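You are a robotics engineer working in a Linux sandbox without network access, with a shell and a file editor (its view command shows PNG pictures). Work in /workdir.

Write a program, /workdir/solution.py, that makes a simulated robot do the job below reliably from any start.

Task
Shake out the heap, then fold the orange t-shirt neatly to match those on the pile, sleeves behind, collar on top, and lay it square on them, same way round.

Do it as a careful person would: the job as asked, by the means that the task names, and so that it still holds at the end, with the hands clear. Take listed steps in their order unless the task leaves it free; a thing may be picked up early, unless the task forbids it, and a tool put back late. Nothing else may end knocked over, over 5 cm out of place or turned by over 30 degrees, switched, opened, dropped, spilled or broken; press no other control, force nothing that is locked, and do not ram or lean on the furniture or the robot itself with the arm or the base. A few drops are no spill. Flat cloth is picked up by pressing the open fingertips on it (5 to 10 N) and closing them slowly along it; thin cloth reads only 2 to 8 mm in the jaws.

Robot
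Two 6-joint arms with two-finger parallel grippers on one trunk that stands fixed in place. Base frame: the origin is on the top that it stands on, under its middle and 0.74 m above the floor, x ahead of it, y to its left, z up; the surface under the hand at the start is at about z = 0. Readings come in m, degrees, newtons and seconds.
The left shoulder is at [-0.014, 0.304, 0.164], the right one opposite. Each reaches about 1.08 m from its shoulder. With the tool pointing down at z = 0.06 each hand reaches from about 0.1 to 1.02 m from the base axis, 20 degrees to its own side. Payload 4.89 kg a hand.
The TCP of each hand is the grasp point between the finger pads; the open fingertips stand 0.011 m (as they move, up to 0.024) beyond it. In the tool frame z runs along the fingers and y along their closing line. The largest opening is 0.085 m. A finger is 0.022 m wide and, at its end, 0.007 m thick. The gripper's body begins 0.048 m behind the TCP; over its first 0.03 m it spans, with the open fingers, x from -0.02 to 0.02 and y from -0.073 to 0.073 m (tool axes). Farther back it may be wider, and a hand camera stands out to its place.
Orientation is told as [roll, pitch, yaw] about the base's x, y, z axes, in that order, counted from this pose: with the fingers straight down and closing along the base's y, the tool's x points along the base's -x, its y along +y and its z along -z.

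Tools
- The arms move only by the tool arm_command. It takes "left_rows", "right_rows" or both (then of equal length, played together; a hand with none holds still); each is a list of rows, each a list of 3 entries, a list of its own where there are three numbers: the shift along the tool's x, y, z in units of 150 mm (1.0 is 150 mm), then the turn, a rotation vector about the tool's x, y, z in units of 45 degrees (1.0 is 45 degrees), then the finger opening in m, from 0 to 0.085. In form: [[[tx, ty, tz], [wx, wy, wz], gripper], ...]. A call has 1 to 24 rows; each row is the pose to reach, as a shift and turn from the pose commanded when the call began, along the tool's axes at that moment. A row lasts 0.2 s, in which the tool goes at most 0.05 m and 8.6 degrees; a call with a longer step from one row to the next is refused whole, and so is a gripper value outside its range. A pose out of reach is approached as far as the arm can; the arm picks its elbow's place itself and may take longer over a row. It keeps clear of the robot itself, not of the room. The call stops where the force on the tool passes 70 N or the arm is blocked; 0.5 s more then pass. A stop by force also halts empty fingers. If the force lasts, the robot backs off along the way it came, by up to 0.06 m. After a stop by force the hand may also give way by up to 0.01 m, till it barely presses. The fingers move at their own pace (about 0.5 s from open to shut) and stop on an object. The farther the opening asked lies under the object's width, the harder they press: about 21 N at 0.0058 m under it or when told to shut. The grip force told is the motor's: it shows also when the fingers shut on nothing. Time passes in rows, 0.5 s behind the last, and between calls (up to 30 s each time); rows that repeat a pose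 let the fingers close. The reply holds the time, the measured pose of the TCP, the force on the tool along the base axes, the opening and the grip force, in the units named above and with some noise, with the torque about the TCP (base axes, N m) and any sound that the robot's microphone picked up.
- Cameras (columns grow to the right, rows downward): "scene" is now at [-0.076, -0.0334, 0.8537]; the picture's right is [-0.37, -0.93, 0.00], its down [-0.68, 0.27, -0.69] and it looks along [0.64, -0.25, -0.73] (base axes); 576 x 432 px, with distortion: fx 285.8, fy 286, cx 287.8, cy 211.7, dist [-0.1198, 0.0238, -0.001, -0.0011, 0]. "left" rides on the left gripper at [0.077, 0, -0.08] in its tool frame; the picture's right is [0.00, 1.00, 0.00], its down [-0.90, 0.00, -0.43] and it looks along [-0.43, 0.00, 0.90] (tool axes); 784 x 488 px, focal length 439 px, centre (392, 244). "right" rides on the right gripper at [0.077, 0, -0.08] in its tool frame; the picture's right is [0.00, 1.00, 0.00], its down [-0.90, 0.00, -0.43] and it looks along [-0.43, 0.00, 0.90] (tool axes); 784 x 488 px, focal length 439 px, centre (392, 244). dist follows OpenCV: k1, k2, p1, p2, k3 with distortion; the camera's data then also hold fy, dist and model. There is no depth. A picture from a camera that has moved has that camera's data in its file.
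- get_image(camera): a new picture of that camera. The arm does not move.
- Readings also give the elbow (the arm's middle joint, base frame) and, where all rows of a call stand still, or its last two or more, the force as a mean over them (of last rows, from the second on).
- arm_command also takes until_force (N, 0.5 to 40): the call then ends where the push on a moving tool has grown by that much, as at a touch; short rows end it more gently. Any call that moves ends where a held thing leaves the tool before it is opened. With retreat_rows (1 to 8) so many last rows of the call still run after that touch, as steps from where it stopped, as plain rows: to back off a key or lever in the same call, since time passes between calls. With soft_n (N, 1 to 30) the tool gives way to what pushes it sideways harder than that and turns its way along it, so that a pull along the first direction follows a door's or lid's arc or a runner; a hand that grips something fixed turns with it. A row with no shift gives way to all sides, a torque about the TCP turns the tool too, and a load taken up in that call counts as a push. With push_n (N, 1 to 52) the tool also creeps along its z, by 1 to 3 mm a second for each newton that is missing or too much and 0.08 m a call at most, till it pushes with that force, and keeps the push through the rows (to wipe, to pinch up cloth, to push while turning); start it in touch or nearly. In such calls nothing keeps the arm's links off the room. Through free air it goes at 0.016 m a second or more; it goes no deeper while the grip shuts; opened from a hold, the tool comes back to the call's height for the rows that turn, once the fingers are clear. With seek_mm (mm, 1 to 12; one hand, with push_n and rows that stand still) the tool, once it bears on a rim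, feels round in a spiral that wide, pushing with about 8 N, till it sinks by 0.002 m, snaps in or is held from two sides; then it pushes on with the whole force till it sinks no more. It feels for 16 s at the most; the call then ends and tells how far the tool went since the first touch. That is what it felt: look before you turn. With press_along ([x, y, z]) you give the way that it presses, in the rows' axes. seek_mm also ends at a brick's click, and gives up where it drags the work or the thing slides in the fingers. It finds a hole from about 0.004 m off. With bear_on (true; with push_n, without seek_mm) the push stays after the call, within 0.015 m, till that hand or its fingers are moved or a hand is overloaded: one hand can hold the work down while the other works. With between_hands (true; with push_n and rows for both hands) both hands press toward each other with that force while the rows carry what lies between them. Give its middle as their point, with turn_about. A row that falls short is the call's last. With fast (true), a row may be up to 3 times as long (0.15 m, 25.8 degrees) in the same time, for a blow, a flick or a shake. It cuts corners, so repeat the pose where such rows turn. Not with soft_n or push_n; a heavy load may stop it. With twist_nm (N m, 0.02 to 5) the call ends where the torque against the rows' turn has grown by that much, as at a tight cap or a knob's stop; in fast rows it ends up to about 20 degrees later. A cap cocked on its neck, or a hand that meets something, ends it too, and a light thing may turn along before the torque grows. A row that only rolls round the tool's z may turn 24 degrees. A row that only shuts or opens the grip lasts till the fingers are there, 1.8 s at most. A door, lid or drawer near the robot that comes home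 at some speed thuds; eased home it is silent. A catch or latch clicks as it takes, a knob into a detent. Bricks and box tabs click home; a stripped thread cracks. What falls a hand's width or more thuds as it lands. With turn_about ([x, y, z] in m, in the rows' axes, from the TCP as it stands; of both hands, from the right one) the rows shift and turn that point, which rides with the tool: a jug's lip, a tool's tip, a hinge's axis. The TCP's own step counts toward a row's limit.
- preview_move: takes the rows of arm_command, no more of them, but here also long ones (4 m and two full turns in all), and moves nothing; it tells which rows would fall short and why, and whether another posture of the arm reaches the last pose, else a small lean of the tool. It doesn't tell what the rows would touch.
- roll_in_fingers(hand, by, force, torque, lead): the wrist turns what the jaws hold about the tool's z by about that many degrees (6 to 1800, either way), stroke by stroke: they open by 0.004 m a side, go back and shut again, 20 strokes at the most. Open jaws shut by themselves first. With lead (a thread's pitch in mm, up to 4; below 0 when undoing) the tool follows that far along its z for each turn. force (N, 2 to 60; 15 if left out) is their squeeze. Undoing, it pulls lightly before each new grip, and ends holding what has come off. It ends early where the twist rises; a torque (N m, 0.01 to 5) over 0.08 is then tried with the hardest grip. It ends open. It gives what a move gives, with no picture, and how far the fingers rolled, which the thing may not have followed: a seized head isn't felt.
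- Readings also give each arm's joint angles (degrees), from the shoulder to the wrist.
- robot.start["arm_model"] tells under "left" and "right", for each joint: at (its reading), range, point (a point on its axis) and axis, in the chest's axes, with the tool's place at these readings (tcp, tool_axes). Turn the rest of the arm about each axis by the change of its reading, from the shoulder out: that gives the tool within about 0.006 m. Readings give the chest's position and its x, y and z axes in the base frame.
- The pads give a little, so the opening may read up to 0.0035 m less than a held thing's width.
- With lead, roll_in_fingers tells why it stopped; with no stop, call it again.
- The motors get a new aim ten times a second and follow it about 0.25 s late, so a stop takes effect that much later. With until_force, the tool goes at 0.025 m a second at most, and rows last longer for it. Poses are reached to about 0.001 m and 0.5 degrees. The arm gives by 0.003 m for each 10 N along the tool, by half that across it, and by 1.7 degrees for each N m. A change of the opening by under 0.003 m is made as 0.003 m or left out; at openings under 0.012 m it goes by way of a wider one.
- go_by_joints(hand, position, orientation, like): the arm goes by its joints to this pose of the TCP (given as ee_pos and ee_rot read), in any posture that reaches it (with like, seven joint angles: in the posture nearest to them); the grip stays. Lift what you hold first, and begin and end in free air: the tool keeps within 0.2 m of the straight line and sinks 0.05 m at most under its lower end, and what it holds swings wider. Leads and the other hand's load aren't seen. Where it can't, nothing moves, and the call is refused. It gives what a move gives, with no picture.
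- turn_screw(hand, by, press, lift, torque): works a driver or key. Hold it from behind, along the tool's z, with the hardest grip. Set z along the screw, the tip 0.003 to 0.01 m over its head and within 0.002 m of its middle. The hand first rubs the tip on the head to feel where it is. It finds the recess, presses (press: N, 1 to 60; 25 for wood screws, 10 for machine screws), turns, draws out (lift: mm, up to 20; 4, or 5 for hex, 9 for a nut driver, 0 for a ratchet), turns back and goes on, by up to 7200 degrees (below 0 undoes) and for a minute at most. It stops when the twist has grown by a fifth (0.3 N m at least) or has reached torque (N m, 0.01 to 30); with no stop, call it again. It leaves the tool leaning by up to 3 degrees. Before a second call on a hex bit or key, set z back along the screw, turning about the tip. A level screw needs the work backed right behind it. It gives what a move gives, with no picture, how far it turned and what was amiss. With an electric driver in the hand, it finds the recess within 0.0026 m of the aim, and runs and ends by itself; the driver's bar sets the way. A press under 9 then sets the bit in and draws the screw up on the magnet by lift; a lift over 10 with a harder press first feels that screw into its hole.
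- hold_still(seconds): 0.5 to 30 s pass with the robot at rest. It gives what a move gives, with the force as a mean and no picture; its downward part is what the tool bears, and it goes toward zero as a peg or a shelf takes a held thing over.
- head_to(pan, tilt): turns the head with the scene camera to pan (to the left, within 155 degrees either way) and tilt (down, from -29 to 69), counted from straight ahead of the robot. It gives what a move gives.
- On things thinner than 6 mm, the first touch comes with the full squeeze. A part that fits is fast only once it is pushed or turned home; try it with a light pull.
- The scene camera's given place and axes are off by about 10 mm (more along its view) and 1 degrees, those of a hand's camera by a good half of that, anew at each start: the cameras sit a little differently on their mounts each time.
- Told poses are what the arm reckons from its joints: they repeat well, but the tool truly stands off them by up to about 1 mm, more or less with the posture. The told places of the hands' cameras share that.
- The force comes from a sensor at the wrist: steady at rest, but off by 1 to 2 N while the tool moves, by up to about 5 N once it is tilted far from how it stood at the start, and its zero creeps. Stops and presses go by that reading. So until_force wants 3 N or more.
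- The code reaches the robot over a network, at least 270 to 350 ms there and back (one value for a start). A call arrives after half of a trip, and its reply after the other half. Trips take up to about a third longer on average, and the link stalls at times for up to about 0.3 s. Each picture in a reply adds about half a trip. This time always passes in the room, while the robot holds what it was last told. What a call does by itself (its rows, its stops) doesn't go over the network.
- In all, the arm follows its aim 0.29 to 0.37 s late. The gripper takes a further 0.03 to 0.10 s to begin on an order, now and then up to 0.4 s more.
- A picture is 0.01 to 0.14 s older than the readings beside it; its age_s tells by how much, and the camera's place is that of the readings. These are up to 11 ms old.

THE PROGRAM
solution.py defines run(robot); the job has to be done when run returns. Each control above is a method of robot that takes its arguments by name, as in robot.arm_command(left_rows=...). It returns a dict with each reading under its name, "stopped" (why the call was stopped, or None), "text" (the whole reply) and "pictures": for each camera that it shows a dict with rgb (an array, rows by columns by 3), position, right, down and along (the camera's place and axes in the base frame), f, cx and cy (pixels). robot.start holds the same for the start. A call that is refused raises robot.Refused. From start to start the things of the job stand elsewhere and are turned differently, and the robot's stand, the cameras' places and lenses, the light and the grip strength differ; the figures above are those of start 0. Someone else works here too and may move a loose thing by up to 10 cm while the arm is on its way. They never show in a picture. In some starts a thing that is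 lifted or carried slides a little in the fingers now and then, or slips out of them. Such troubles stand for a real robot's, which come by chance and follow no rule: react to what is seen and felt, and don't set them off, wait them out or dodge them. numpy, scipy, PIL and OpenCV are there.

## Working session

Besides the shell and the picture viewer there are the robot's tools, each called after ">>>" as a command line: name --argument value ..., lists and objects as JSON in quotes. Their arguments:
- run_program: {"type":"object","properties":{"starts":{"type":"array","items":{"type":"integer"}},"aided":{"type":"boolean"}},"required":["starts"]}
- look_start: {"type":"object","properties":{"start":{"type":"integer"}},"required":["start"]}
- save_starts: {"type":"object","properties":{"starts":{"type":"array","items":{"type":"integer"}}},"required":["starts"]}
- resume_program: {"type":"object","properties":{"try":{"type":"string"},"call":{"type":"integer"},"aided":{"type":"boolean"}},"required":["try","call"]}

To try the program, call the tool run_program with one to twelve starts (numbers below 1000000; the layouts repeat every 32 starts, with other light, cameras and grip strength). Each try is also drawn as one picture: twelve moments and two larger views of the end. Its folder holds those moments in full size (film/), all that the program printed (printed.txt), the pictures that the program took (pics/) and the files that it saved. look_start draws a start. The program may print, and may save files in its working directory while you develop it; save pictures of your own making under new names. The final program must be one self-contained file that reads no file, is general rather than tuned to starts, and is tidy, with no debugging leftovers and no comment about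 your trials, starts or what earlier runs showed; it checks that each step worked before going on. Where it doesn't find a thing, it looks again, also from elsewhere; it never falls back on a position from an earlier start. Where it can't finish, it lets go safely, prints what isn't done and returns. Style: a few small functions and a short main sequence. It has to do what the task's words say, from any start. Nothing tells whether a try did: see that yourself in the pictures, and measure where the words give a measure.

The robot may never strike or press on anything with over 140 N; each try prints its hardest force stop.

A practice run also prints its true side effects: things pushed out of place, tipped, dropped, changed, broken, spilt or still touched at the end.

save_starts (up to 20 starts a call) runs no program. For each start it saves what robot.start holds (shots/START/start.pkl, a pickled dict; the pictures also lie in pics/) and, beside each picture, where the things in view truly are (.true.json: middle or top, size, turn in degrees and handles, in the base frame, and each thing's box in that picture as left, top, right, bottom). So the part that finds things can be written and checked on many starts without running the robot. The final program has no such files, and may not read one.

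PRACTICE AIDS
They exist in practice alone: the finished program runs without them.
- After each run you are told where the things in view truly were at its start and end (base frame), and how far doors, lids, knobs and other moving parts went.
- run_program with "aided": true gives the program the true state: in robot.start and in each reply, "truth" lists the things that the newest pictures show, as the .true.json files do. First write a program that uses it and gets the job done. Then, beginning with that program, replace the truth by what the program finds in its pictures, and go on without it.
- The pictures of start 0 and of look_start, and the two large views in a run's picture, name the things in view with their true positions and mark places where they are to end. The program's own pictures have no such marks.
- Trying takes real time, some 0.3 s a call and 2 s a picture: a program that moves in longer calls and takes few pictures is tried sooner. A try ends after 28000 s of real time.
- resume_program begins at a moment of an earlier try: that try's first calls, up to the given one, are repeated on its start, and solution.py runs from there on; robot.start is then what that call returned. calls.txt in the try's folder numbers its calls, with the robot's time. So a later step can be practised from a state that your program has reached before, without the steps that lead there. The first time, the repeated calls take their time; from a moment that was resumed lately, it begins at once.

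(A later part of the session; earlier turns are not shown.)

```bash
cd /workdir; cat dev/v/b_arm.py; cat dev/v/c_cell.py
```

```text
# ---------------------------------------------------------------- the arms' reach
# A pose is the fingertips' x, y, z, the yaw, and the wrist's lean toward x and y (degrees).
# A stance is the left and the right hand's pose, and a path is a row of stances.

SHOULDERS = np.array([[0.06, 0.42, 0.164], [0.06, -0.42, 0.164]])
REST = np.array([[0.4, 0.34, 0.42, 45, 0, 0], [0.45, -0.3, 0.42, -45, 0, 0]])
MAST = np.array([-0.05, 0.0])
POSTS = np.vstack([SHOULDERS * [1, 1, 0], [0, 0, 0.1]])
DOWN = np.diag([-1.0, 1.0, -1.0])
TIP = 0.0245
HAND = [(0, 0.022, -0.012), (0, -0.022, -0.012), (0, 0.036, -0.09), (0, -0.036, -0.09), (0.077, 0, -0.11), (0, 0, -0.17)]
RADII = np.array([0.016, 0.016, 0.036, 0.036, 0.033, 0.045, 0.055, 0.055, 0.055, 0.045, 0.045, 0.045, 0.06, 0.065, 0.055, 0.055, 0.07])
SHY = RADII + np.array([0.022, 0.022, 0.012, 0.012] + [0.006] * 9 + [0.04, 0.03, 0.015, 0.015])
LEANS = np.vstack([[0, 0], *[size * unit(np.arange(8) * np.pi / 4) for size in (14, 28, 42)]])
TWISTS = (0, 90, 180, 270)
PILE_TOP = 0.041
STEPS = 3


def tool_axes(poses):
    flat = np.reshape(poses, (-1, np.shape(poses)[-1]))
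    lean = Rotation.from_rotvec(np.c_[-flat[:, 5], flat[:, 4], 0 * flat[:, 4]], degrees=True).as_matrix()
    yaw = Rotation.from_rotvec(flat[:, 3:4] * UP, degrees=True).as_matrix()
    return (lean @ yaw @ DOWN).reshape(*np.shape(poses)[:-1], 3, 3)


def leaned(poses, leans):
    """The poses with a lean added, given across and along the fingers' closing line."""
    ahead = unit(np.radians(poses[..., 3]))
    added = leans[..., :1] * ahead + leans[..., 1:] * ahead[..., ::-1] * [-1, 1]
    return poses + np.concatenate([0 * added, 0 * added, added], -1)


def arm_balls(hand, poses):
    """The middles of balls that cover the arm, and the room that its joints have left."""
    axes, shoulder, side = tool_axes(poses), SHOULDERS[hand], 2 * hand - 1
    tip, z = poses[..., :3], axes[..., 2]
    wrist = tip - (TIP + 0.242) * z
    radius = norm((wrist - shoulder)[..., :2])
    swing = heading(wrist - shoulder) - side * np.arcsin(np.minimum(0.134 / radius, 1))
    across = np.stack([-np.sin(swing), np.cos(swing), 0 * swing], -1)
    link = np.cross(z, across)
    knuckle = wrist - 0.1 * link / norm(link)[..., None]
    forearm = knuckle - side * 0.134 * across
    span = norm(forearm - shoulder)[..., None]
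    line, rise = (forearm - shoulder) / span, (span ** 2 + 0.425 ** 2 - 0.392 ** 2) / (2 * span)
    elbow = shoulder + rise * line + np.sqrt(np.maximum(0.425 ** 2 - rise ** 2, 0)) * np.cross(line, across)
    balls = [tip + axes @ spot for spot in HAND] + [wrist, knuckle]
    balls += [forearm + share * (elbow - forearm) for share in np.linspace(0, 1, 5)]
    balls += [elbow + share * (shoulder - elbow) + side * 0.137 * across for share in np.linspace(0, 1, 4)]
    roll = np.radians(poses[..., 3]) - swing
    roll += wrap(heading(-np.einsum("...i,...ij", link, axes)) - roll)
    limits = [0.81 - span[..., 0], span[..., 0] - 0.2, radius - 0.19, 0.1 * (3.03 - abs(roll)), 0.002 * (55 - norm(poses[..., 4:]))]
    own = norm(np.stack(balls[:7], -2) - balls[-1][..., None, :]) - [0.1, 0.1, 0.135, 0.135, 0.105, 0.17, 0.22]
    return np.stack(balls, -2), np.concatenate([np.stack(limits, -1), own], -1)


def arms_gaps(left, right):
    pairs = ((left, right), (right, left))
    return np.concatenate([(norm(a[..., :9, None, :] - b[..., None, :, :]) - SHY - SHY[:9, None]).min(-1) for a, b in pairs], -1)


def shortfall(gaps):
    return 100 * np.maximum(0.008 - gaps.min(-1), 0)


def crossing(paths):
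    return 10 * np.maximum(paths[..., 1, 1] - paths[..., 0, 1], 0).mean(-1)


def weak_pinch(leans):
    return (norm(leans) / 32) ** 4


class Room:
    """What is known of the table, the wall with its bins at the table's end, and the pile."""

    def __init__(self):
        self.table = self.pile = self.pile_size = None
        self.random = np.random.default_rng(0)

    def off_pile(self, points):
        excess = abs(local(self.pile, points)) - self.pile_size / 2
        return norm(np.maximum(excess, 0)) + np.minimum(excess.max(-1), 0)

    def pile_box(self):
        corners = place(self.pile, np.array([(1, 1), (1, -1), (-1, -1), (-1, 1)]) * (self.pile_size / 2 + 0.015))
        return np.vstack([np.c_[corners, np.full(4, height)] for height in (0, PILE_TOP)])

    def ground(self, points):
        return PILE_TOP * (self.off_pile(points) < 0.01)

    def inside(self, points):
        """How far the points lie from the table's edges; it reaches at least to behind the right arm's foot."""
        spots = local(self.table, points)
        return np.minimum(-spots.max(-1), spots[..., 1] - local(self.table, POSTS[1, :2])[1] + 0.08)

    def free(self, points):
        """How much bare table there is around the points."""
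        posts = (norm(points[..., None, :] - POSTS[:, :2]) - [0.1, 0.1, 0.07]).min(-1)
        return np.min([self.inside(points), self.off_pile(points) - 0.015, posts, points[..., 0] + 0.03], axis=0)

    def clearance(self, hand, poses):
        """The arm's balls, and the room that they and its joints have left."""
        balls, slack = arm_balls(hand, poses)
        flat, height = balls[..., :2], balls[..., 2]
        foot = np.maximum(norm(flat) - 0.072, height - 0.12)
        gaps = np.min([foot, norm(flat - MAST) - 0.06, norm(flat - SHOULDERS[1 - hand, :2]) - 0.17], axis=0)
        gaps[..., 2:] = np.minimum(gaps, height)[..., 2:]
        if self.table is not None:
            wall = (self.table[:2] - flat) @ unit(self.table[2] - np.pi / 2) + 0.01
            bins = np.stack([wall - 0.11, abs(height - 0.46) - 0.1], -1)
            gaps = np.min([gaps, wall, norm(np.maximum(bins, 0)) + np.minimum(bins.max(-1), 0)], axis=0)
        if self.pile is not None:
            pile = np.hypot(np.maximum(self.off_pile(flat[..., :5, :]) - 0.015, 0), np.maximum(height[..., :5] - PILE_TOP + 0.012, 0))
            gaps[..., :5] = np.minimum(gaps[..., :5], pile)
        return balls, np.concatenate([gaps - RADII, slack], -1)

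    def curtain(self, left, right, load):
        """How far cloth that hangs from the loaded hands stays from the arms and the table's edges."""
        a, b = ((left, right)[hand][..., :2, :].mean(-2, keepdims=True) for hand in (load[0], load[-1]))
        off = np.concatenate([left[..., 8:, :], right[..., 8:, :], POSTS + 0 * a], -2) - a
        share = np.clip((off * (b - a))[..., :2].sum(-1) / (norm((b - a)[..., :2]) ** 2 + 1e-9), 0, 1)
        off -= share[..., None] * (b - a)
        gaps = np.hypot(norm(off[..., :2]), np.maximum(off[..., 2], 0)) - np.r_[RADII[8:], RADII[8:], 0.08, 0.08, 0.05]
        gaps = np.concatenate([gaps, self.inside(a[..., :2]), self.inside(b[..., :2])], -1)
        return (gaps - 0.02 + np.maximum(0.16 - a[..., 2], 0)) / 2

    def gaps(self, stances, load=()):
        (left, left_gaps), (right, right_gaps) = (self.clearance(hand, stances[..., hand, :]) for hand in BOTH)
        cloth = [self.curtain(left, right, load)] if load else []
        return np.concatenate([left_gaps, right_gaps, arms_gaps(left, right), *cloth], -1)

    def ease(self, wished, give, load=()):
        """Bends a path as little as it takes to keep the arms clear; gives it, its cost and its narrowest gap."""
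        count, nudges = len(wished), np.tile([1e-4] * 3 + [0.02] * 3, 2)
        units = np.eye(12).reshape(12, 1, 2, 6) * give
        basis = leaned(wished + (units[:, :, :1] if load == BOTH else units) * [1, 1, 1, 0, 0, 0], units[..., 4:]) - wished
        basis = basis.reshape(12, count, 12)
        finer = np.maximum(1 - abs(np.arange(2 * count - 1)[:, None] / 2 - np.arange(count)), 0)

        def bent(x):
            return wished.reshape(count, 12) + np.einsum("nk,knd->nd", x.reshape(count, 12), basis)

        def cost(x):
            tried = finer @ bent(x) + np.eye(13, 12, -1)[:, None] * nudges
            strain = (np.minimum(self.gaps(tried.reshape(13, -1, 2, 6), load) - 0.012, 0) ** 2).sum(-1) / 0.01 ** 2
            slope = np.einsum("nd,knd->nk", finer.T @ (strain[1:] - strain[0]).T / nudges, basis)
            steps = np.diff(x.reshape(count, 12), axis=0, prepend=0, append=0)
            return strain[0].sum() + 0.05 * x @ x + 0.5 * (steps ** 2).sum(), (slope - np.diff(steps, axis=0)).ravel() + 0.1 * x
        best = optimize.minimize(cost, np.zeros(give.size), jac=True, bounds=[(-4, 4)] * give.size, options={"maxfun": 70, "ftol": 1e-3})
        path = bent(best.x).reshape(count, 2, 6)
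        return path, best.fun, self.gaps(divided(path, 0.03, 8), load).min()

    def rough(self, hand, poses):
        """For rows of key poses, a pinch first: the cost of each row at its best leans, and the arm's balls."""
        balls, gaps = self.clearance(hand, poses)
        costs = shortfall(gaps)
        for key in range(poses.shape[1]):
            tight, leans = np.nonzero(costs[:, key])[0], LEANS if key else LEANS[abs(LEANS[:, 1]) < 1]
            if len(tight):
                tried, gaps = self.clearance(hand, leaned(poses[tight, key, None], leans))
                cost = shortfall(gaps) + weak_pinch(leans) * (0.1 if key else 1)
                balls[tight, key], costs[tight, key] = tried[np.arange(len(tight)), cost.argmin(1)], cost.min(1)
        return costs.sum(1), balls

    def rate(self, tracks, askew):
        """Rough costs and key stances for each way that the hands can share these tracks; askew is the cost of a crosswise grip."""
        load, arms = BOTH[2 - tracks.shape[2]:], {}
        for hand, grip, twist in itertools.product(load, range(len(load)), TWISTS):
            poses = tracks[:, :, grip].copy()
            roll = poses[..., 3] + twist - np.degrees(heading(poses[..., :2] - SHOULDERS[hand, :2])) + 20 * (2 * hand - 1)
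            poses[..., 3] += twist - 360 * np.round(roll.mean(1) / 360)[:, None]
            costs, balls = self.rough(hand, poses)
            arms.setdefault((hand, grip), []).append((poses, costs + askew * (twist % 180 > 0), balls))
        if load == BOTH:
            pairs = [pair for grip in BOTH for pair in itertools.product(arms[0, grip], arms[1, 1 - grip])]
        else:
            idle = 0 * tracks[:, :, 0] + REST[0]
            pairs = [((idle, 0, arm_balls(0, idle)[0]), arm) for arm in arms[1, 0]]
        stances = np.array([np.stack([a[0], b[0]], 2) for a, b in pairs])
        costs = [a[1] + b[1] for a, b in pairs] + crossing(stances) + (np.ptp(tracks[:, :, 0, 3], axis=1) / 90) ** 3
        for cost, (a, b), hopeful in zip(costs, pairs, costs < costs.min(0) + 12):
            left, right = a[2][hopeful], b[2][hopeful]
            cost[hopeful] += (shortfall(arms_gaps(left, right)) + shortfall(self.curtain(left, right, load))).sum(1)
            cost[~hopeful] += 30
        return costs, stances

    def plan(self, tracks, askew, extra=0):
        """The easiest of these tracks: its number, and its path from over the pinch on, with STEPS stances to each key."""
        costs, ways = self.rate(tracks, askew)
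        extra, options = extra + 0 * costs, []
        order = np.argsort(costs + extra + 2 * costs.argsort(0).argsort(0), axis=None)
        for count, way in enumerate(zip(*np.unravel_index(order[:24], costs.shape))):
            keys = np.vstack([ways[way][:1] + 0.13 * RISE, ways[way]])
            wished = np.vstack([*(np.linspace(a, b, STEPS, endpoint=False) for a, b in zip(keys, keys[1:])), keys[-1:]])
            give = freedom(wished, 0.12)
            give[STEPS] *= [0, 0, 0, 0, 1, 0]
            give[4 * STEPS:, :, :3] *= 0.3
            path, cost, gap = self.ease(wished, give, BOTH[2 - tracks.shape[2]:])
            cost = cost / 10 - 200 * min(gap, 0) + crossing(path) + weak_pinch(path[STEPS, :, 4:]).sum()
            crosswise = abs(np.sin(np.radians(keys[0, :, 3] - tracks[way[1], 0, 0, 3])))[2 - tracks.shape[2]:].sum()
            options += [(cost + askew * crosswise + extra[way], way[1], path)] * bool(gap > -0.012)
            if options and (cost < 0.8 and not crosswise > 0.5 or count > 10):
                break
        if not options:
            raise Cramped("the arms cannot make that move")
        return min(options, key=lambda option: option[0])[1:]

    def choose(self, footprint, tracks, askew):
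        """Frames on the table where this footprint has room and the tracks that go with it are easy, and their costs."""
        footprint = filled(footprint)
        frames = np.c_[place(self.table, self.random.uniform(-0.8, 0, (30000, 2))), self.random.uniform(-np.pi, np.pi, 30000)]
        for count, errors in ((300, [0]), (100, [0]), (36, 0.02 * unit(np.arange(4) * np.pi / 2) @ np.eye(2, 3))):
            cramped = 100 * np.maximum(0.025 - self.free(place(frames, footprint)).min(1), 0)
            kept = np.argsort(cramped + self.random.uniform(0, 1.5, len(frames)) * (count > 200))[:count]
            now = self.rate(tracks(frames[kept])[0], askew)[0].min(0)
            later = sum(self.rate(track, askew)[0].min(0) for track in tracks(np.vstack([frames[kept] + error for error in errors]))[1:])
            costs = cramped[kept] + later.reshape(len(errors), -1).mean(0)
            order = np.argsort(costs + now)[:6]
            best = frames[kept][order]
            frames = np.vstack([best, *(best + self.random.normal(0, [0.02, 0.02, 0.1], (count // 10, 6, 3)))])
        return best, costs[order]


def freedom(path, share):
    """How far each number of a path may readily give: the place by a share of its height, and the lean."""
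    return np.minimum(path[..., 2:3], 0.4) * [share, share, share / 2, 0, 0, 0] + [0, 0, 0, 0, 20, 20]


def track(frames, spots, twist=90):
    """Poses from frames (track, key) and spots (key, grip: across, along, height, lean across, lean along)."""
    spots = np.array(spots, float)
    frames = np.broadcast_to(frames, (len(frames), len(spots), 3))
    yaw = np.degrees(np.unwrap(frames[..., 2:], axis=1)) + twist
    columns = [place(frames, spots[..., :2]), spots[..., 2:3], yaw[..., None], place(frames * [0, 0, 1], spots[..., 3:])]
    return np.concatenate([np.broadcast_to(c, (len(frames), *spots.shape[:2], c.shape[-1])) for c in columns], -1)


def between(a, b, share=0.5):
    return a + share * np.concatenate([(b - a)[..., :2], wrap(b - a)[..., 2:]], -1)


def divided(stances, shift, turn):
    """The path through these stances in steps of at most this shift and turn."""
    legs = [stances[:1]]
    for a, b in zip(stances, stances[1:]):
        lean = norm((b - a)[:, 4:])
        count = max((lean + abs(b - a)[:, 3]).max() / turn, (norm((b - a)[:, :3]) + TIP * np.radians(lean)).max() / shift)
        legs.append(np.linspace(a, b, int(count) + 2)[1:])
    return np.vstack(legs)


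# ---------------------------------------------------------------- the robot at work

class Cell:
    def __init__(self, robot):
        self.robot, self.state, self.room = robot, robot.start, Room()
        self.grip = np.full(2, OPEN)
        self.cast = self.fix = self.shirt = self.dropped_at = None
        self.moves_left = 40

    def reading(self, hand, name):
        return np.array(self.state[f"{HANDS[hand]}_{name}"])

    def axes(self, hand):
        return Rotation.from_euler("xyz", self.reading(hand, "ee_rot"), degrees=True).as_matrix() @ DOWN

    def pose(self, hand):
        axes, joints = self.axes(hand), self.reading(hand, "joint angles")
        turn = np.cross(UP, -axes[:, 2])
        turn *= np.arccos(np.clip(-axes[2, 2], -1, 1)) / max(norm(turn), 1e-9)
        yaw = np.radians(joints[0] - joints[6]) * (2 * hand - 1)
        yaw += wrap(heading((Rotation.from_rotvec(-turn).as_matrix() @ axes @ DOWN)[:, 0]) - yaw)
        return np.array([*(self.reading(hand, "ee_pos") + TIP * axes[:, 2]), *np.degrees([yaw, turn[1], -turn[0]])])

    def stance(self):
        return np.array([self.pose(hand) for hand in BOTH])

    def load(self):
        return [hand for hand in BOTH if self.grip[hand] == 0]

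    def holds(self, hand):
        return self.grip[hand] == 0 and self.reading(hand, "gripper_width") > 0.0012

    def send(self, path, hands=BOTH, **options):
        """One call along this path, with the fingers at their present setting."""
        for hand in hands:
            poses, axes = np.array(path)[:, hand], self.axes(hand)
            goals = tool_axes(poses)
            shifts = (poses[:, :3] - TIP * goals[:, :, 2] - self.reading(hand, "ee_pos")) @ axes / 0.15
            turns = Rotation.from_matrix(axes.T @ goals).as_rotvec(degrees=True) / 45
            options[HANDS[hand] + "_rows"] = [[s.tolist(), t.tolist(), float(self.grip[hand])] for s, t in zip(shifts, turns)]
        try:
            self.state = self.robot.arm_command(**options)
        except self.robot.Refused as refusal:
            raise Trouble(f"a move was refused: {refusal}")
        if "passed its limit" in (self.state["stopped"] or ""):
            raise Trouble("a hand met something")

    def fingers(self, hands, opening, **options):
        self.grip[hands] = opening
        self.send([self.stance()], hands, **options)

    def follow(self, path):
        """Goes along the path, takes it up again where a call ends early, and tells whether it arrived."""
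        setbacks = 0
        while len(path) and setbacks < 3:
            path = divided([self.stance(), *path], 0.047, 8)[1:]
            self.send(path[:24])
            if not all(map(self.holds, self.load())):
                raise Trouble("the shirt slipped from the fingers")
            off = norm((path[:24] - self.stance()) * [1, 1, 1, 0.002, 0.002, 0.002]).max(1)
            setbacks += off[-1] > 0.015
            path = path[len(off) if off[-1] <= 0.015 else min(off.argmin() + 1, len(off) - 1):]
        return len(path) == 0

    def eased(self, stances, share):
        wished = divided([self.stance(), *stances], 0.07, 30)
        give = freedom(wished, share)
        give[0] = 0
        return self.room.ease(wished, give, self.load())

    def travel(self, goal):
        """Takes the empty hands to this stance: together or, where they would meet, one after the other."""
        now, options, self.grip[:] = self.stance(), [], OPEN
        ways = [[goal], [[goal[0], now[1]], goal], [[now[0], goal[1]], goal], [[REST[0], now[1]], [REST[0], goal[1]], goal], [REST, goal]]
        for way in ways:
            options.append(self.eased(np.array(way), 0.3))
            if options[-1][2] > min(0, self.room.gaps(np.array([now, goal])).min() - 0.005):
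                break
        return self.follow(max(options, key=lambda option: option[2])[0][1:])

    # ------------------------------------------------------------ looking

    def picture(self, hand):
        pic = self.robot.get_image(camera=HANDS[hand])["pictures"][HANDS[hand]]
        return pic if self.fix is None else corrected(dict(pic, cast=self.cast[hand]), self.fix[hand])

    def watch_from(self, *poses):
        self.travel(np.array(poses, float))
        return [self.picture(hand) for hand in BOTH]

    def overview(self, shift=0.0):
        return self.watch_from([0.42 - shift, -0.02 + shift, 0.47, 90, 0, 10], [0.42 - shift, -0.26 + shift, 0.47, -90, 0, -10])

    def survey(self):
        """Calibrates the hand cameras and finds the table and the pile."""
        pics = [self.robot.start["pictures"][name] for name in HANDS]
        pics += self.watch_from([0.38, 0.06, 0.33, 0, 0, 0], [0.42, -0.24, 0.33, 0, 0, 0])
        pics += self.watch_from([0.38, 0.06, 0.38, -80, 0, 0], [0.42, -0.24, 0.38, -135, 0, 0])
        pics += self.overview()
        self.cast = [colour_cast(pics[hand::2]) for hand in BOTH]
        pics = [dict(pic, cast=self.cast[k % 2]) for k, pic in enumerate(pics)]
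        self.fix = calibrate(pics)
        pics = [corrected(pic, self.fix[k % 2]) for k, pic in enumerate(pics)]
        for shift in (0.08, 0.16, 0.0):
            cloth, wood, _, seen = from_above(pics[-2:], 0.0)
            if self.room.table is None:
                self.room.table = find_table(cloth, wood, seen)
            cloth, _, white, _ = from_above(pics, PILE_TOP)
            shapes = sorted((Shape(mask, white) for mask in parts(cloth, 0.015)), key=lambda s: (s.area > 0.1, -s.centre[1]))
            if self.room.table is not None and any(self.measure_pile(shape.centre) for shape in shapes[:2]):
                return
            pics = self.overview(shift)
        raise Trouble("the table with its pile is not in view")

    def view_of(self, point):
        """A hand camera's picture from straight above this point."""
        hand = int(point[1] < -0.1)
        views = np.array([REST] * 19)
        views[:, hand] = [[*(point + 0.035 * unit(a)), 0.36, np.degrees(a), *(22 * unit(a))] for a in np.radians(np.arange(-135, 136, 15))]
        self.travel(views[(shortfall(self.room.gaps(views)) + abs(views[:, hand, 3] - self.pose(hand)[3]) / 1000).argmin()])
        return self.picture(hand)

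    def without_pile(self, pic):
        return dict(pic, blind=[in_picture(pic, self.room.pile_box())])

    def look_down(self, point, height):
        """The cloth at this point, seen from close by."""
        pic = self.view_of(point)
        cloth, _, white, _ = from_above([pic if height > PILE_TOP / 2 else self.without_pile(pic)], height)
        masks = parts(cloth & (norm(GRID - point) < 0.3))
        return Shape(min(masks, key=lambda mask: norm(GRID[mask] - point).mean()), white) if masks else None

    def measure_pile(self, near):
        shape = self.look_down(near, PILE_TOP - 0.01)
        if shape is None or shape.emblem is None:
            return False
        frame, size = shape.rectangle(heading(shape.emblem - shape.centre))
        if abs(size - PACKET).max() > 0.035 or shape.area < 0.85 * size.prod():
            return False
        self.room.pile, self.room.pile_size = frame, size
        return True

    def look(self):
        """The shirt as it lies now, with further views where its outline is hidden."""
        pics = self.overview()
        if from_above(pics, PILE_TOP)[1][self.room.off_pile(GRID) < -0.015].mean() > 0.08:
            self.measure_pile(self.room.pile[:2])
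        for more in (True, True, False):
            cloth, wood, white, _ = from_above([self.without_pile(pic) for pic in pics], 0.006)
            masks = parts(cloth & (local(self.room.table, GRID).max(-1) < 0.04), 0.008)
            rim = ndimage.binary_dilation(masks[0], iterations=5) if masks else True
            hidden = parts(rim & ~cloth & ~wood & (self.room.free(GRID) > 0), 0.0002)
            if not (hidden and more):
                break
            pics.append(self.view_of(GRID[hidden[0]].mean(0)))
        if not masks and (self.dropped_at is None or self.room.off_pile(self.dropped_at).min() > 0.05):
            raise Trouble("the shirt is not in view")
        self.shirt = Shape(masks[0], white) if masks else self.look_down(self.room.pile[:2], PILE_TOP)
        return self.shirt

    # ------------------------------------------------------------ handling cloth

    def aim(self, path, hands):
        """Hovers over the path's pinch and shifts it by as much as the cloth's edge is seen to be off from there."""
        if not self.travel(path[0]):
            raise Trouble("the hands did not get over the shirt")
        shifts = np.stack(np.meshgrid(*[np.arange(-0.04, 0.041, 0.004)] * 2), -1).reshape(-1, 2)
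        for hand in hands:
            pose = path[STEPS, hand]
            cloth, _, _, seen = from_above([self.without_pile(self.picture(hand))], pose[2] + 0.003)
            near = seen & (norm(GRID - pose[:2]) < 0.05)
            if near.sum() > 400:
                wrong = ((sample(self.shirt.field, GRID[near] - shifts[:, None]) > 0) != cloth[near]).mean(1)
                best = (wrong + 2 * norm(shifts)).argmin()
                if wrong[best] > 0.2 or norm(shifts[best]) > 0.03:
                    raise Moved("the shirt has been moved")
                path[1:STEPS + 2, hand, :2] += shifts[best]

    def pinch(self, path, hands=BOTH, opening=0.04, thickness=0.0012):
        """Presses the open fingertips on the cloth and closes them along it, anew where they took too few layers."""
        self.aim(path, hands)
        down, missing = path[1:STEPS + 1].copy(), hands
        down[-1, :, 2] += 0.011 * np.sin(np.radians(norm(down[-1, :, 4:])))
        self.grip[hands] = opening
        if not self.follow(down):
            raise Trouble("the hands did not get down to the shirt")
        for again in range(3):
            self.fingers(missing, 0, push_n=10)
            missing = [hand for hand in hands if self.reading(hand, "gripper_width") < thickness]
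            if not missing or again == 2:
                break
            self.fingers(missing, opening + 0.015)
            down = np.array([self.stance()] * 2)
            for hand in missing:
                down[:, hand, :2] = self.shirt.inset(down[0, hand, :2], self.shirt.depth(down[:1, hand, :2])[0] + 0.005)
                down[:, hand, 2] += [0.02, 0.003]
            self.follow(down)
        if not all(map(self.holds, hands)):
            self.release(hands)
            raise Moved("the fingers found no cloth")

    def release(self, hands=BOTH, sweep=(0, 0)):
        """Opens the fingers, brushes the cloth's edge flat with them if asked, and draws them back."""
        self.dropped_at = self.stance()[hands, :2]
        self.fingers(hands, 0.03)
        away = np.array([self.stance()] * 3)
        away[:, hands, :2] += sweep
        away[1:, hands, :3] -= 0.03 * tool_axes(away[0, hands])[..., 2]
        away[2, hands, 2] += 0.1
        self.follow(self.eased(away, 0.15)[0][1:])

    def let_go(self):
        """Lowers whatever the hands still hold toward the middle of the table, and opens them."""
        middle = GRID.reshape(-1, 2)[self.room.free(GRID).argmax()]
        for lowering in (True, True, False):
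            self.grip[[hand for hand in self.load() if not self.holds(hand)]] = OPEN
            load, goal = self.load(), np.array([self.stance()] * 2)
            with contextlib.suppress(Trouble):
                if load and lowering and goal[0, load, 2].max() > 0.08:
                    goal[:, :, :2] += 0.7 * (middle - goal[0, load, :2].mean(0))
                    goal[1, load, 2] = 0.06
                    self.follow(self.eased(goal, 0.15)[0][1:])
                if load:
                    self.release(load)

    def shake(self, depth):
        """Jerks the loaded hands down and up again, as far as the arms have room."""
        dips = self.stance() - np.linspace(0, depth, 5)[:, None, None] * RISE
        low = dips[np.cumprod(self.room.gaps(dips[1:]).min(-1) > -0.005).sum()]
        self.send([low, dips[0], low, dips[0], dips[0]], self.load(), fast=True)

    def stretch(self, path, limit):
        """Draws the hands apart till the cloth is taut; gives the path with the hands that far apart."""
        self.send(divided(self.eased(apart(self.stance()[None], limit), 0.03)[0], 0.047, 8)[1:25], until_force=3)
        span = norm(np.subtract(*self.stance()[:, :2])) - (0.015 if self.state["stopped"] else 0)
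        return self.eased(apart(path, span), 0.03)[0][1:]


def apart(path, span):
    """The path with the hands at this distance from each other."""
    line = path[:, 0, :2] - path[:, 1, :2]
    step = (span / norm(line)[:, None] - 1) * line / 2
    return path + np.stack([step, -step], 1) @ np.eye(2, 6)
```

```bash
cd /workdir; cat dev/v/d_task.py
```

```text
# ---------------------------------------------------------------- hanging the shirt up and laying it down

LIFT, HANG = STEPS + 1, 4 * STEPS + 1
LOOSE, STRICT = 1, 5


def line_frame(a, b):
    """The frame between two grips, with b on its right."""
    return np.array([*(a + b) / 2, heading(b - a) + np.pi / 2])


def hang_tracks(start, span, ends, end_span, height, way=1):
    """Tracks that lift cloth from the start frame till it hangs and draw it down onto the table, to the end frames."""
    ends = ends + [0, 0, np.pi * (way < 0)]
    hang = ends - way * (height + 0.03) * unit(ends[:, 2]) @ np.eye(2, 3)
    start = np.broadcast_to(start, ends.shape)
    frames = np.stack([start, between(start, hang, 0.2), between(start, hang, 0.6), hang, between(hang, ends), ends], 1)
    keys = zip([span] * 3 + [end_span] * 3, [0.002, 0.35 * height, 0.85 * height, height, height / 2, 0.014], [0, 0, 0, 0, 10, 20])
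    return track(frames, [[(sign * width / 2, 0, z, 0, way * lean) for sign in ((-1, 1) if span else (0,))] for width, z, lean in keys])


def pinch_track(frames, a, b):
    a, b = np.array(a), np.array(b)
    return track(frames[:, None], [[(*a, 0.002, 0, 0), (*b, 0.002, 0, 0)]], np.degrees(heading(b - a)) - 90)


def is_heap(cell, shirt):
    return bool(shirt.area < 0.034 and cell.dropped_at is None or cell.room.ground(shirt.centre))


def dangle(cell, shirt, misses):
    """Lifts the shirt by one place, shakes it, and draws it out on the table so that its lowest part lies last."""
    compact = is_heap(cell, shirt)
    places = [shirt.inset(shirt.centre, 0.03)]
    if not compact:
        end = shirt.hull[norm(shirt.hull[:, None] - (shirt.centre if cell.dropped_at is None else cell.dropped_at)).min(1).argmax()]
        places = [shirt.inset(tip, 0.012) for tip in (end, shirt.hull[norm(shirt.hull - end).argmax()])] + places
    starts = [np.append(spot, heading(shirt.centre - spot) + np.pi / 2) for spot in np.roll(places, -misses, axis=0)]
    rope = [(-0.07, 0.02), (0.07, 0.02), (-0.09, -0.3), (0.09, -0.3), (-0.06, -0.55), (0.06, -0.55)]
    goals, costs = cell.room.choose(rope, lambda frames: [hang_tracks(starts[0], 0, frames, 0, 0.64), pinch_track(frames, (0, 0), (0, -0.5))], LOOSE)
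    tracks = np.vstack([hang_tracks(start, 0, goals, 0, 0.64) for start in starts])
    tracks[:, 0, 0, 2] += cell.room.ground(tracks[:, 0, 0, :2])
    _, path = cell.room.plan(tracks, LOOSE, np.concatenate([costs + dislike for dislike in (0, 5, 12)[:len(starts)]]))
    if not (compact and take_from_top(cell, path)):
        cell.pinch(path, RIGHT)
    cell.follow(path[LIFT + compact:HANG])
    cell.shake(0.12)
    cell.follow(path[HANG:])
    cell.release(RIGHT)


def take_from_top(cell, path):
    """Grips a heap no deeper than it takes to get hold of it."""
    cell.aim(path, RIGHT)
    for stance in divided(path[1:STEPS], 0.025, 90)[1:]:
        cell.grip[RIGHT] = 0.04
        cell.follow([stance])
        cell.fingers(RIGHT, 0)
        if cell.holds(1):
            return True
        cell.fingers(RIGHT, 0.04)
    return False


def spread(cell, grips, reach, height, footprint, then, dislikes, askew=LOOSE):
    """Takes the shirt by two places, stretches and shakes it, and draws it down flat, as it lay or turned over."""
    start, span = line_frame(*grips), norm(grips[1] - grips[0])
    options = []
    for way, dislike in zip((1, -1), dislikes):
        def tracks(frames):
            return [hang_tracks(start, span, frames, max(reach, span), height, way), pinch_track(frames, *mirror(then, way))]
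        goals, costs = cell.room.choose(mirror(footprint, way), tracks, askew)
        options.append((tracks(goals)[0], costs + dislike))
    tracks, costs = map(np.concatenate, zip(*options))
    _, path = cell.room.plan(tracks, askew, costs)
    slack = apart(path[STEPS:HANG], span * np.maximum(1 - path[STEPS:HANG, 0, 2:3], 0.92))
    rise = cell.room.ease(slack, freedom(slack, 0.06), BOTH)[0]
    cell.pinch(path)
    cell.follow(rise[1:])
    path = cell.stretch(path[HANG - 1:], max(reach, span))
    cell.follow(path[:1])
    cell.shake(0.1)
    cell.follow(path[1:])
    cell.release()


def grips_at(shirt, tips):
    """Grips near two tips, ordered so that the cloth lies behind their frame, and whether that kept their order."""
    order = 1 if local(line_frame(*tips), shirt.centre)[1] < 0 else -1
    return np.array([shirt.inset(tip, 0.012) for tip in tips])[::order], order


def spread_by_ends(cell, shirt):
    footprint = [(-0.29, 0), (0.29, 0), (-0.22, -0.2), (0.22, -0.2), (-0.12, -0.35), (0.12, -0.35)]
    spread(cell, grips_at(shirt, shirt.ends())[0], 0.58, 0.42, footprint, [(-0.13, -0.3), (0.13, -0.3)], (0, 0))


def spread_by_shoulders(cell, shirt, frame):
    """Lets the shirt hang as from a hanger, so that its front and back fall into line, and lays it down with its print up."""
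    grips = grips_at(shirt, place(frame, SHOULDER_GRIPS))[0]
    footprint = [(-0.21, 0), (0.21, 0), (-0.06, 0.04), (0.06, 0.04), (-0.185, -0.45), (0.185, -0.45)]
    face_up = (norm(local(frame, shirt.white) - EMBLEM) < 0.07).sum() > 10
    then = FOLD_GRIPS - [FOLD, SHOULDER_GRIPS[0, 1]]
    spread(cell, grips, norm(grips[1] - grips[0]) + 0.01, 0.47, footprint, then, (0, 12) if face_up else (12, 0), STRICT)


def spread_by_side(cell, shirt):
    """Takes a cuff and the hem's corner below it, and lays the shirt down with its print up."""
    grips, side = grips_at(shirt, shirt.side()[0])
    held = line_frame(CUFF, HEM)
    footprint = mirror(local(held, [(0.28, 0.38), (0.182, 0), (0.058, 0.498), (-0.14, 0.465), (-0.182, 0.3), (-0.182, 0)]), side)
    then = mirror(local(held, FOLD_GRIPS), side)
    spread(cell, grips, norm(CUFF - HEM) + 0.03, 0.5, footprint, then, (0, 12) if len(shirt.white) > 30 else (12, 0))


def fold_lines(shirt):
    """For each side the grips at the shoulder and at the hem, if the shirt lies open with its print up."""
    if shirt.emblem is None or shirt.area < 0.155:
        return []
    frame = shirt.match(whole(BODY, BODY), within=0.02)[1]
    top_share, top = shirt.refine(whole(SHOULDER, SHOULDER), frame, 0.008)
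    hem_share, hem = shirt.refine(whole(WAIST, WAIST), frame)
    askew = abs(local(hem, place(top, [NAPE])[0]) - NAPE) > [0.02, 0.026]
    if min(top_share, hem_share) < 0.9 or askew.any() or norm(local(top, shirt.emblem) - EMBLEM) > 0.02:
        return []
    return [(side, place([top, hem], mirror(FOLD_GRIPS, side)[:, None])[:, 0]) for side in (-1, 1)]


def find_shoulders(shirt):
    """The shirt's frame if its collar and both shoulders lie flat."""
    fits = [shirt.match(whole(np.vstack([SHOULDER, SLEEVE]), SHOULDER, side), within=0.006) for side in (-1, 1)]
    body_share, frame = shirt.match(whole(BODY, BODY), within=0.02)
    top_share, top = shirt.refine(whole(SHOULDER, SHOULDER), frame, 0.008)
    share, frame = max(fits + [(top_share * min(body_share, 0.75), top)], key=lambda fit: fit[0])
    return frame if share > 0.62 and (shirt.depth(place(frame, SHOULDER_GRIPS)) > 0).all() else None


def useful_moves(shirt, done):
    """The moves that would open the shirt further, best first, given those done since it lay in a heap."""
    moves, last = [], done[-1] if done else None
    if len(done) >= 7 and dangle not in done[-7:]:
        return moves
    if shirt.area > 0.07:
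        frame = find_shoulders(shirt)
        moves += [(spread_by_shoulders, frame)] * (frame is not None)
        moves += [(spread_by_side,)] * bool(shirt.side()[1] < (3.4 if shirt.area > 0.11 else 2.4) and last is not dangle)
        moves.sort(key=lambda move: move[0] is last and shirt.emblem is not None)
    long_enough = norm(np.subtract(*shirt.ends())) > (0.45 if done[-3:] == [dangle] * 3 else 0.485)
    return moves + [(spread_by_ends,)] * bool(long_enough and (last is dangle or shirt.area > 0.13))


def shake_out(cell):
    """Works on the shirt till it lies open, then begins the fold; gives the side that is still open, and the frame."""
    done, failed = [], []
    while cell.moves_left > 0:
        cell.moves_left -= 1
        shirt = cell.look()
        lines, heap = fold_lines(shirt), is_heap(cell, shirt)
        moves = [move for move in [(turn_over, lines)] * bool(lines) + useful_moves(shirt, done) if failed.count(move[0]) < 2]
        for move, *details in moves + [(dangle, failed.count(dangle))]:
            try:
                result = move(cell, shirt, *details)
            except Cramped:
                continue
            except Trouble as trouble:
                print(f"Looking again: {trouble}.")
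                failed.append(move)
                cell.let_go()
                break
            if move is turn_over:
                return result
            done, failed = [] if heap else done + [move], []
            break
    raise Trouble("the shirt does not come to lie open")


# ---------------------------------------------------------------- folding

def side_tracks(frames, side, grips=(CUFF, HEM)):
    arcs = [[(side * (crease + (a - crease) * np.cos(s)), b, 0.014 + 0.85 * (a - crease) * np.sin(s), -side * 40 * max(2 * s / np.pi - 1, 0), 0)
             for (a, b), crease in zip(grips, (FOLD + V["cuff"], FOLD + 0.012))] for s in np.radians(np.arange(0, 181, 45))]
    tracks = track(frames[:, None], arcs, 0)
    tracks[:, 0, :, 2] = 0.002
    return tracks


def cross_tracks(frames, grips=((-0.08, 0.02), (0.08, 0.02))):
    arc, crease = [(1, 0.004, 0), (0.6, 0.14, 0), (0, 0.2, 0.3), (-0.6, 0.12, 0.8), (-1, V["end_z"], 1)], V["crease"]
    return track(frames[:, None], [[(a, crease + share * (b - crease), z, 12 * np.sign(a), V["lean"] * tilt) for a, b in grips] for share, z, tilt in arc], V["twist"])


def packet_frames(frames):
    return np.c_[place(frames, [(0, 0.75 * LENGTH)])[:, 0], frames[:, 2]]


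def pile_tracks(frames, pile, size=PACKET):
    half, edge = size[0] / 2 - 0.022, size[1] / 2 - 0.016
    pile = np.broadcast_to(pile, frames.shape)
    keys = [(frames, -edge, 0.008, 0), (frames, 0.05 - edge, 0.13, 0), (between(frames, pile), -0.08, 0.27, 0),
            (pile, -0.155, 0.27, 0), (pile, 0.013, 0.14, 25), (pile, 0.096, PILE_TOP + 0.02, 30)]
    spots = [[(sign * half, along, z, sign * 12, tilt) for sign in (-1, 1)] for _, along, z, tilt in keys]
    return track(np.stack([key[0] for key in keys], 1), spots)


def turn_over(cell, shirt, lines):
    """Lifts the shirt along one fold line and lays it on its front, with that side folded onto its back."""
    options, layouts = [], []
    for side, grips in lines:
        start, span = line_frame(*grips[::side]), norm(grips[1] - grips[0])

        def tracks(frames):
            ends = np.c_[place(frames, [(-side * FOLD, FOLD_GRIPS[:, 1].mean())])[:, 0], frames[:, 2] + side * np.pi / 2]
            return [hang_tracks(start, span, ends, min(span + 0.012, 0.452), 0.42, -1), side_tracks(frames, side)[:, ::2],
                    cross_tracks(frames)[:, ::2], pile_tracks(packet_frames(frames), cell.room.pile)[:, [0, 2, 3, 5]]]
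        goals, costs = cell.room.choose(whole(OPEN_SIDE, FOLDED_SIDE, side), tracks, STRICT)
        options.append((tracks(goals)[0], costs))
        layouts += [(side, goal) for goal in goals]
    tracks, costs = map(np.concatenate, zip(*options))
    number, path = cell.room.plan(tracks, STRICT, costs)
    cell.pinch(path, BOTH, V["open_a"], 0.003)
    cell.follow(path[LIFT:HANG])
    cell.shake(0.04)
    cell.follow(path[HANG:])
    cell.release()
    return layouts[number]


def check(cell, outline, frame, least, complaint):
    share, frame = cell.look().match(outline, frame[2], 0.016)
    if share < least or cell.shirt.emblem is not None:
        raise Trouble(complaint)
    return frame


def carry(cell, tracks, opening, thickness, sweep=0.0):
    """Carries cloth along the tracks with both hands, and brushes on by a share of the way once it is down."""
    _, path = cell.room.plan(tracks, STRICT)
    cell.pinch(path, BOTH, opening, thickness)
    cell.follow(path[LIFT:])
    cell.release(BOTH, sweep * (path[-1] - path[STEPS])[:, :2])


def fold_side(cell, side, frame):
    """Folds the open side onto the back, by its cuff and its corner of the hem."""
    frame = check(cell, whole(OPEN_SIDE, FOLDED_SIDE, side), frame, 0.75, "the shirt did not come down flat")
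    shirt = cell.shirt
    frame = shirt.refine(whole(SHOULDER, FOLDED_SIDE[8:], side), frame, 0.008)[1]
    neck = shirt.refine(whole(SHOULDER, SHOULDER[:14], side), frame, 0.006)[1]
    tips = [shirt.inset(shirt.corner(frame, [side, along]), depth) for along, depth in ((0.1, V["cuff_in"]), (-1, 0.014))]
    grips = mirror(local(frame, np.array(tips)), side)
    if abs(local(frame, place(neck, [NAPE])[0])[0]) > 0.016 or norm(grips - [CUFF, HEM]).max() > 0.04:
        raise Trouble("the first fold is not straight")
    carry(cell, side_tracks(frame[None], side, grips), V["open_b"], 0.0012, 0.085)
    return frame


def fold_across(cell, frame):
    """Folds the hem's end over onto the collar's; gives the packet's frame."""
    frame = check(cell, whole(FOLDED_SIDE, FOLDED_SIDE), frame, 0.8, "the sides are not folded straight")
    spots = local(frame, cell.shirt.points)
    if abs(spots[:, 0]).max() > FOLD + 0.018:
        raise Trouble("a sleeve sticks out")
    sides = np.percentile(spots[abs(spots[:, 1] - 0.04) < 0.015, 0], [1, 99]) + [V["in_a"], -V["in_a"]]
    grips = [(across, spots[abs(spots[:, 0] - across) < 0.005, 1].min() + V["in_b"]) for across in sides]
    carry(cell, cross_tracks(frame[None], grips), V["w"], 0.0027)
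    return packet_frames(frame[None])[0]


def check_packet(shirt, near):
    if shirt is None or shirt.emblem is not None:
        raise Trouble("the hem's half is not on top")
    frame, size = shirt.rectangle(near)
    if abs(size - PACKET).max() > 0.045 or shirt.area < 0.8 * size.prod():
        raise Trouble("the folded shirt is not square")
    return frame, size


def lay_on_pile(cell, frame):
    cell.measure_pile(cell.room.pile[:2])
    cell.shirt = cell.look_down(frame[:2], 0.012)
    frame, size = check_packet(cell.shirt, frame[2])
    carry(cell, pile_tracks(frame[None], cell.room.pile, size), 0.045, 0.004)


def check_stack(cell):
    pile, size = cell.room.pile, cell.room.pile_size
    stack = cell.look_down(pile[:2], PILE_TOP + 0.012)
    if stack is None or stack.emblem is None or (abs(local(pile, stack.emblem) - [0, 0.05]) > [0.022, 0.035]).any():
        raise Trouble("the shirt's front is not in the middle on top")
    spots = local(pile, stack.points)
    for axis, sign in itertools.product((0, 1), (-1, 1)):
        out, along = sign * spots[:, axis], spots[:, 1 - axis]
        edge = np.median([out[abs(along - at) < 0.004].max(initial=0) for at in np.arange(-0.08, 0.081, 0.01)])
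        if edge > size[axis] / 2 + 0.024 or out.max() > edge + 0.015:
            raise Trouble("the shirt does not lie square on the pile")


def insist(step, *args):
    """Does a step, and begins it anew where the shirt was not found under the fingers."""
    for _ in range(3):
        try:
            return step(*args)
        except Moved as trouble:
            print(f"Looking again: {trouble}.")
    return step(*args)


def run(robot):
    cell = Cell(robot)
    try:
        cell.survey()
    except Trouble as trouble:
        return print(f"Nothing is done: {trouble}.")
    while cell.moves_left > 0:
        try:
            side, frame = shake_out(cell)
            frame = insist(fold_side, cell, side, frame)
            frame = insist(fold_across, cell, frame)
            insist(lay_on_pile, cell, frame)
            check_stack(cell)
            return print("The shirt lies folded on the pile.")
        except Trouble as trouble:
            print(f"This attempt failed: {trouble}.")
            cell.moves_left -= 2
            cell.let_go()
    print("Not done: the shirt does not lie neatly folded on the pile.")
```

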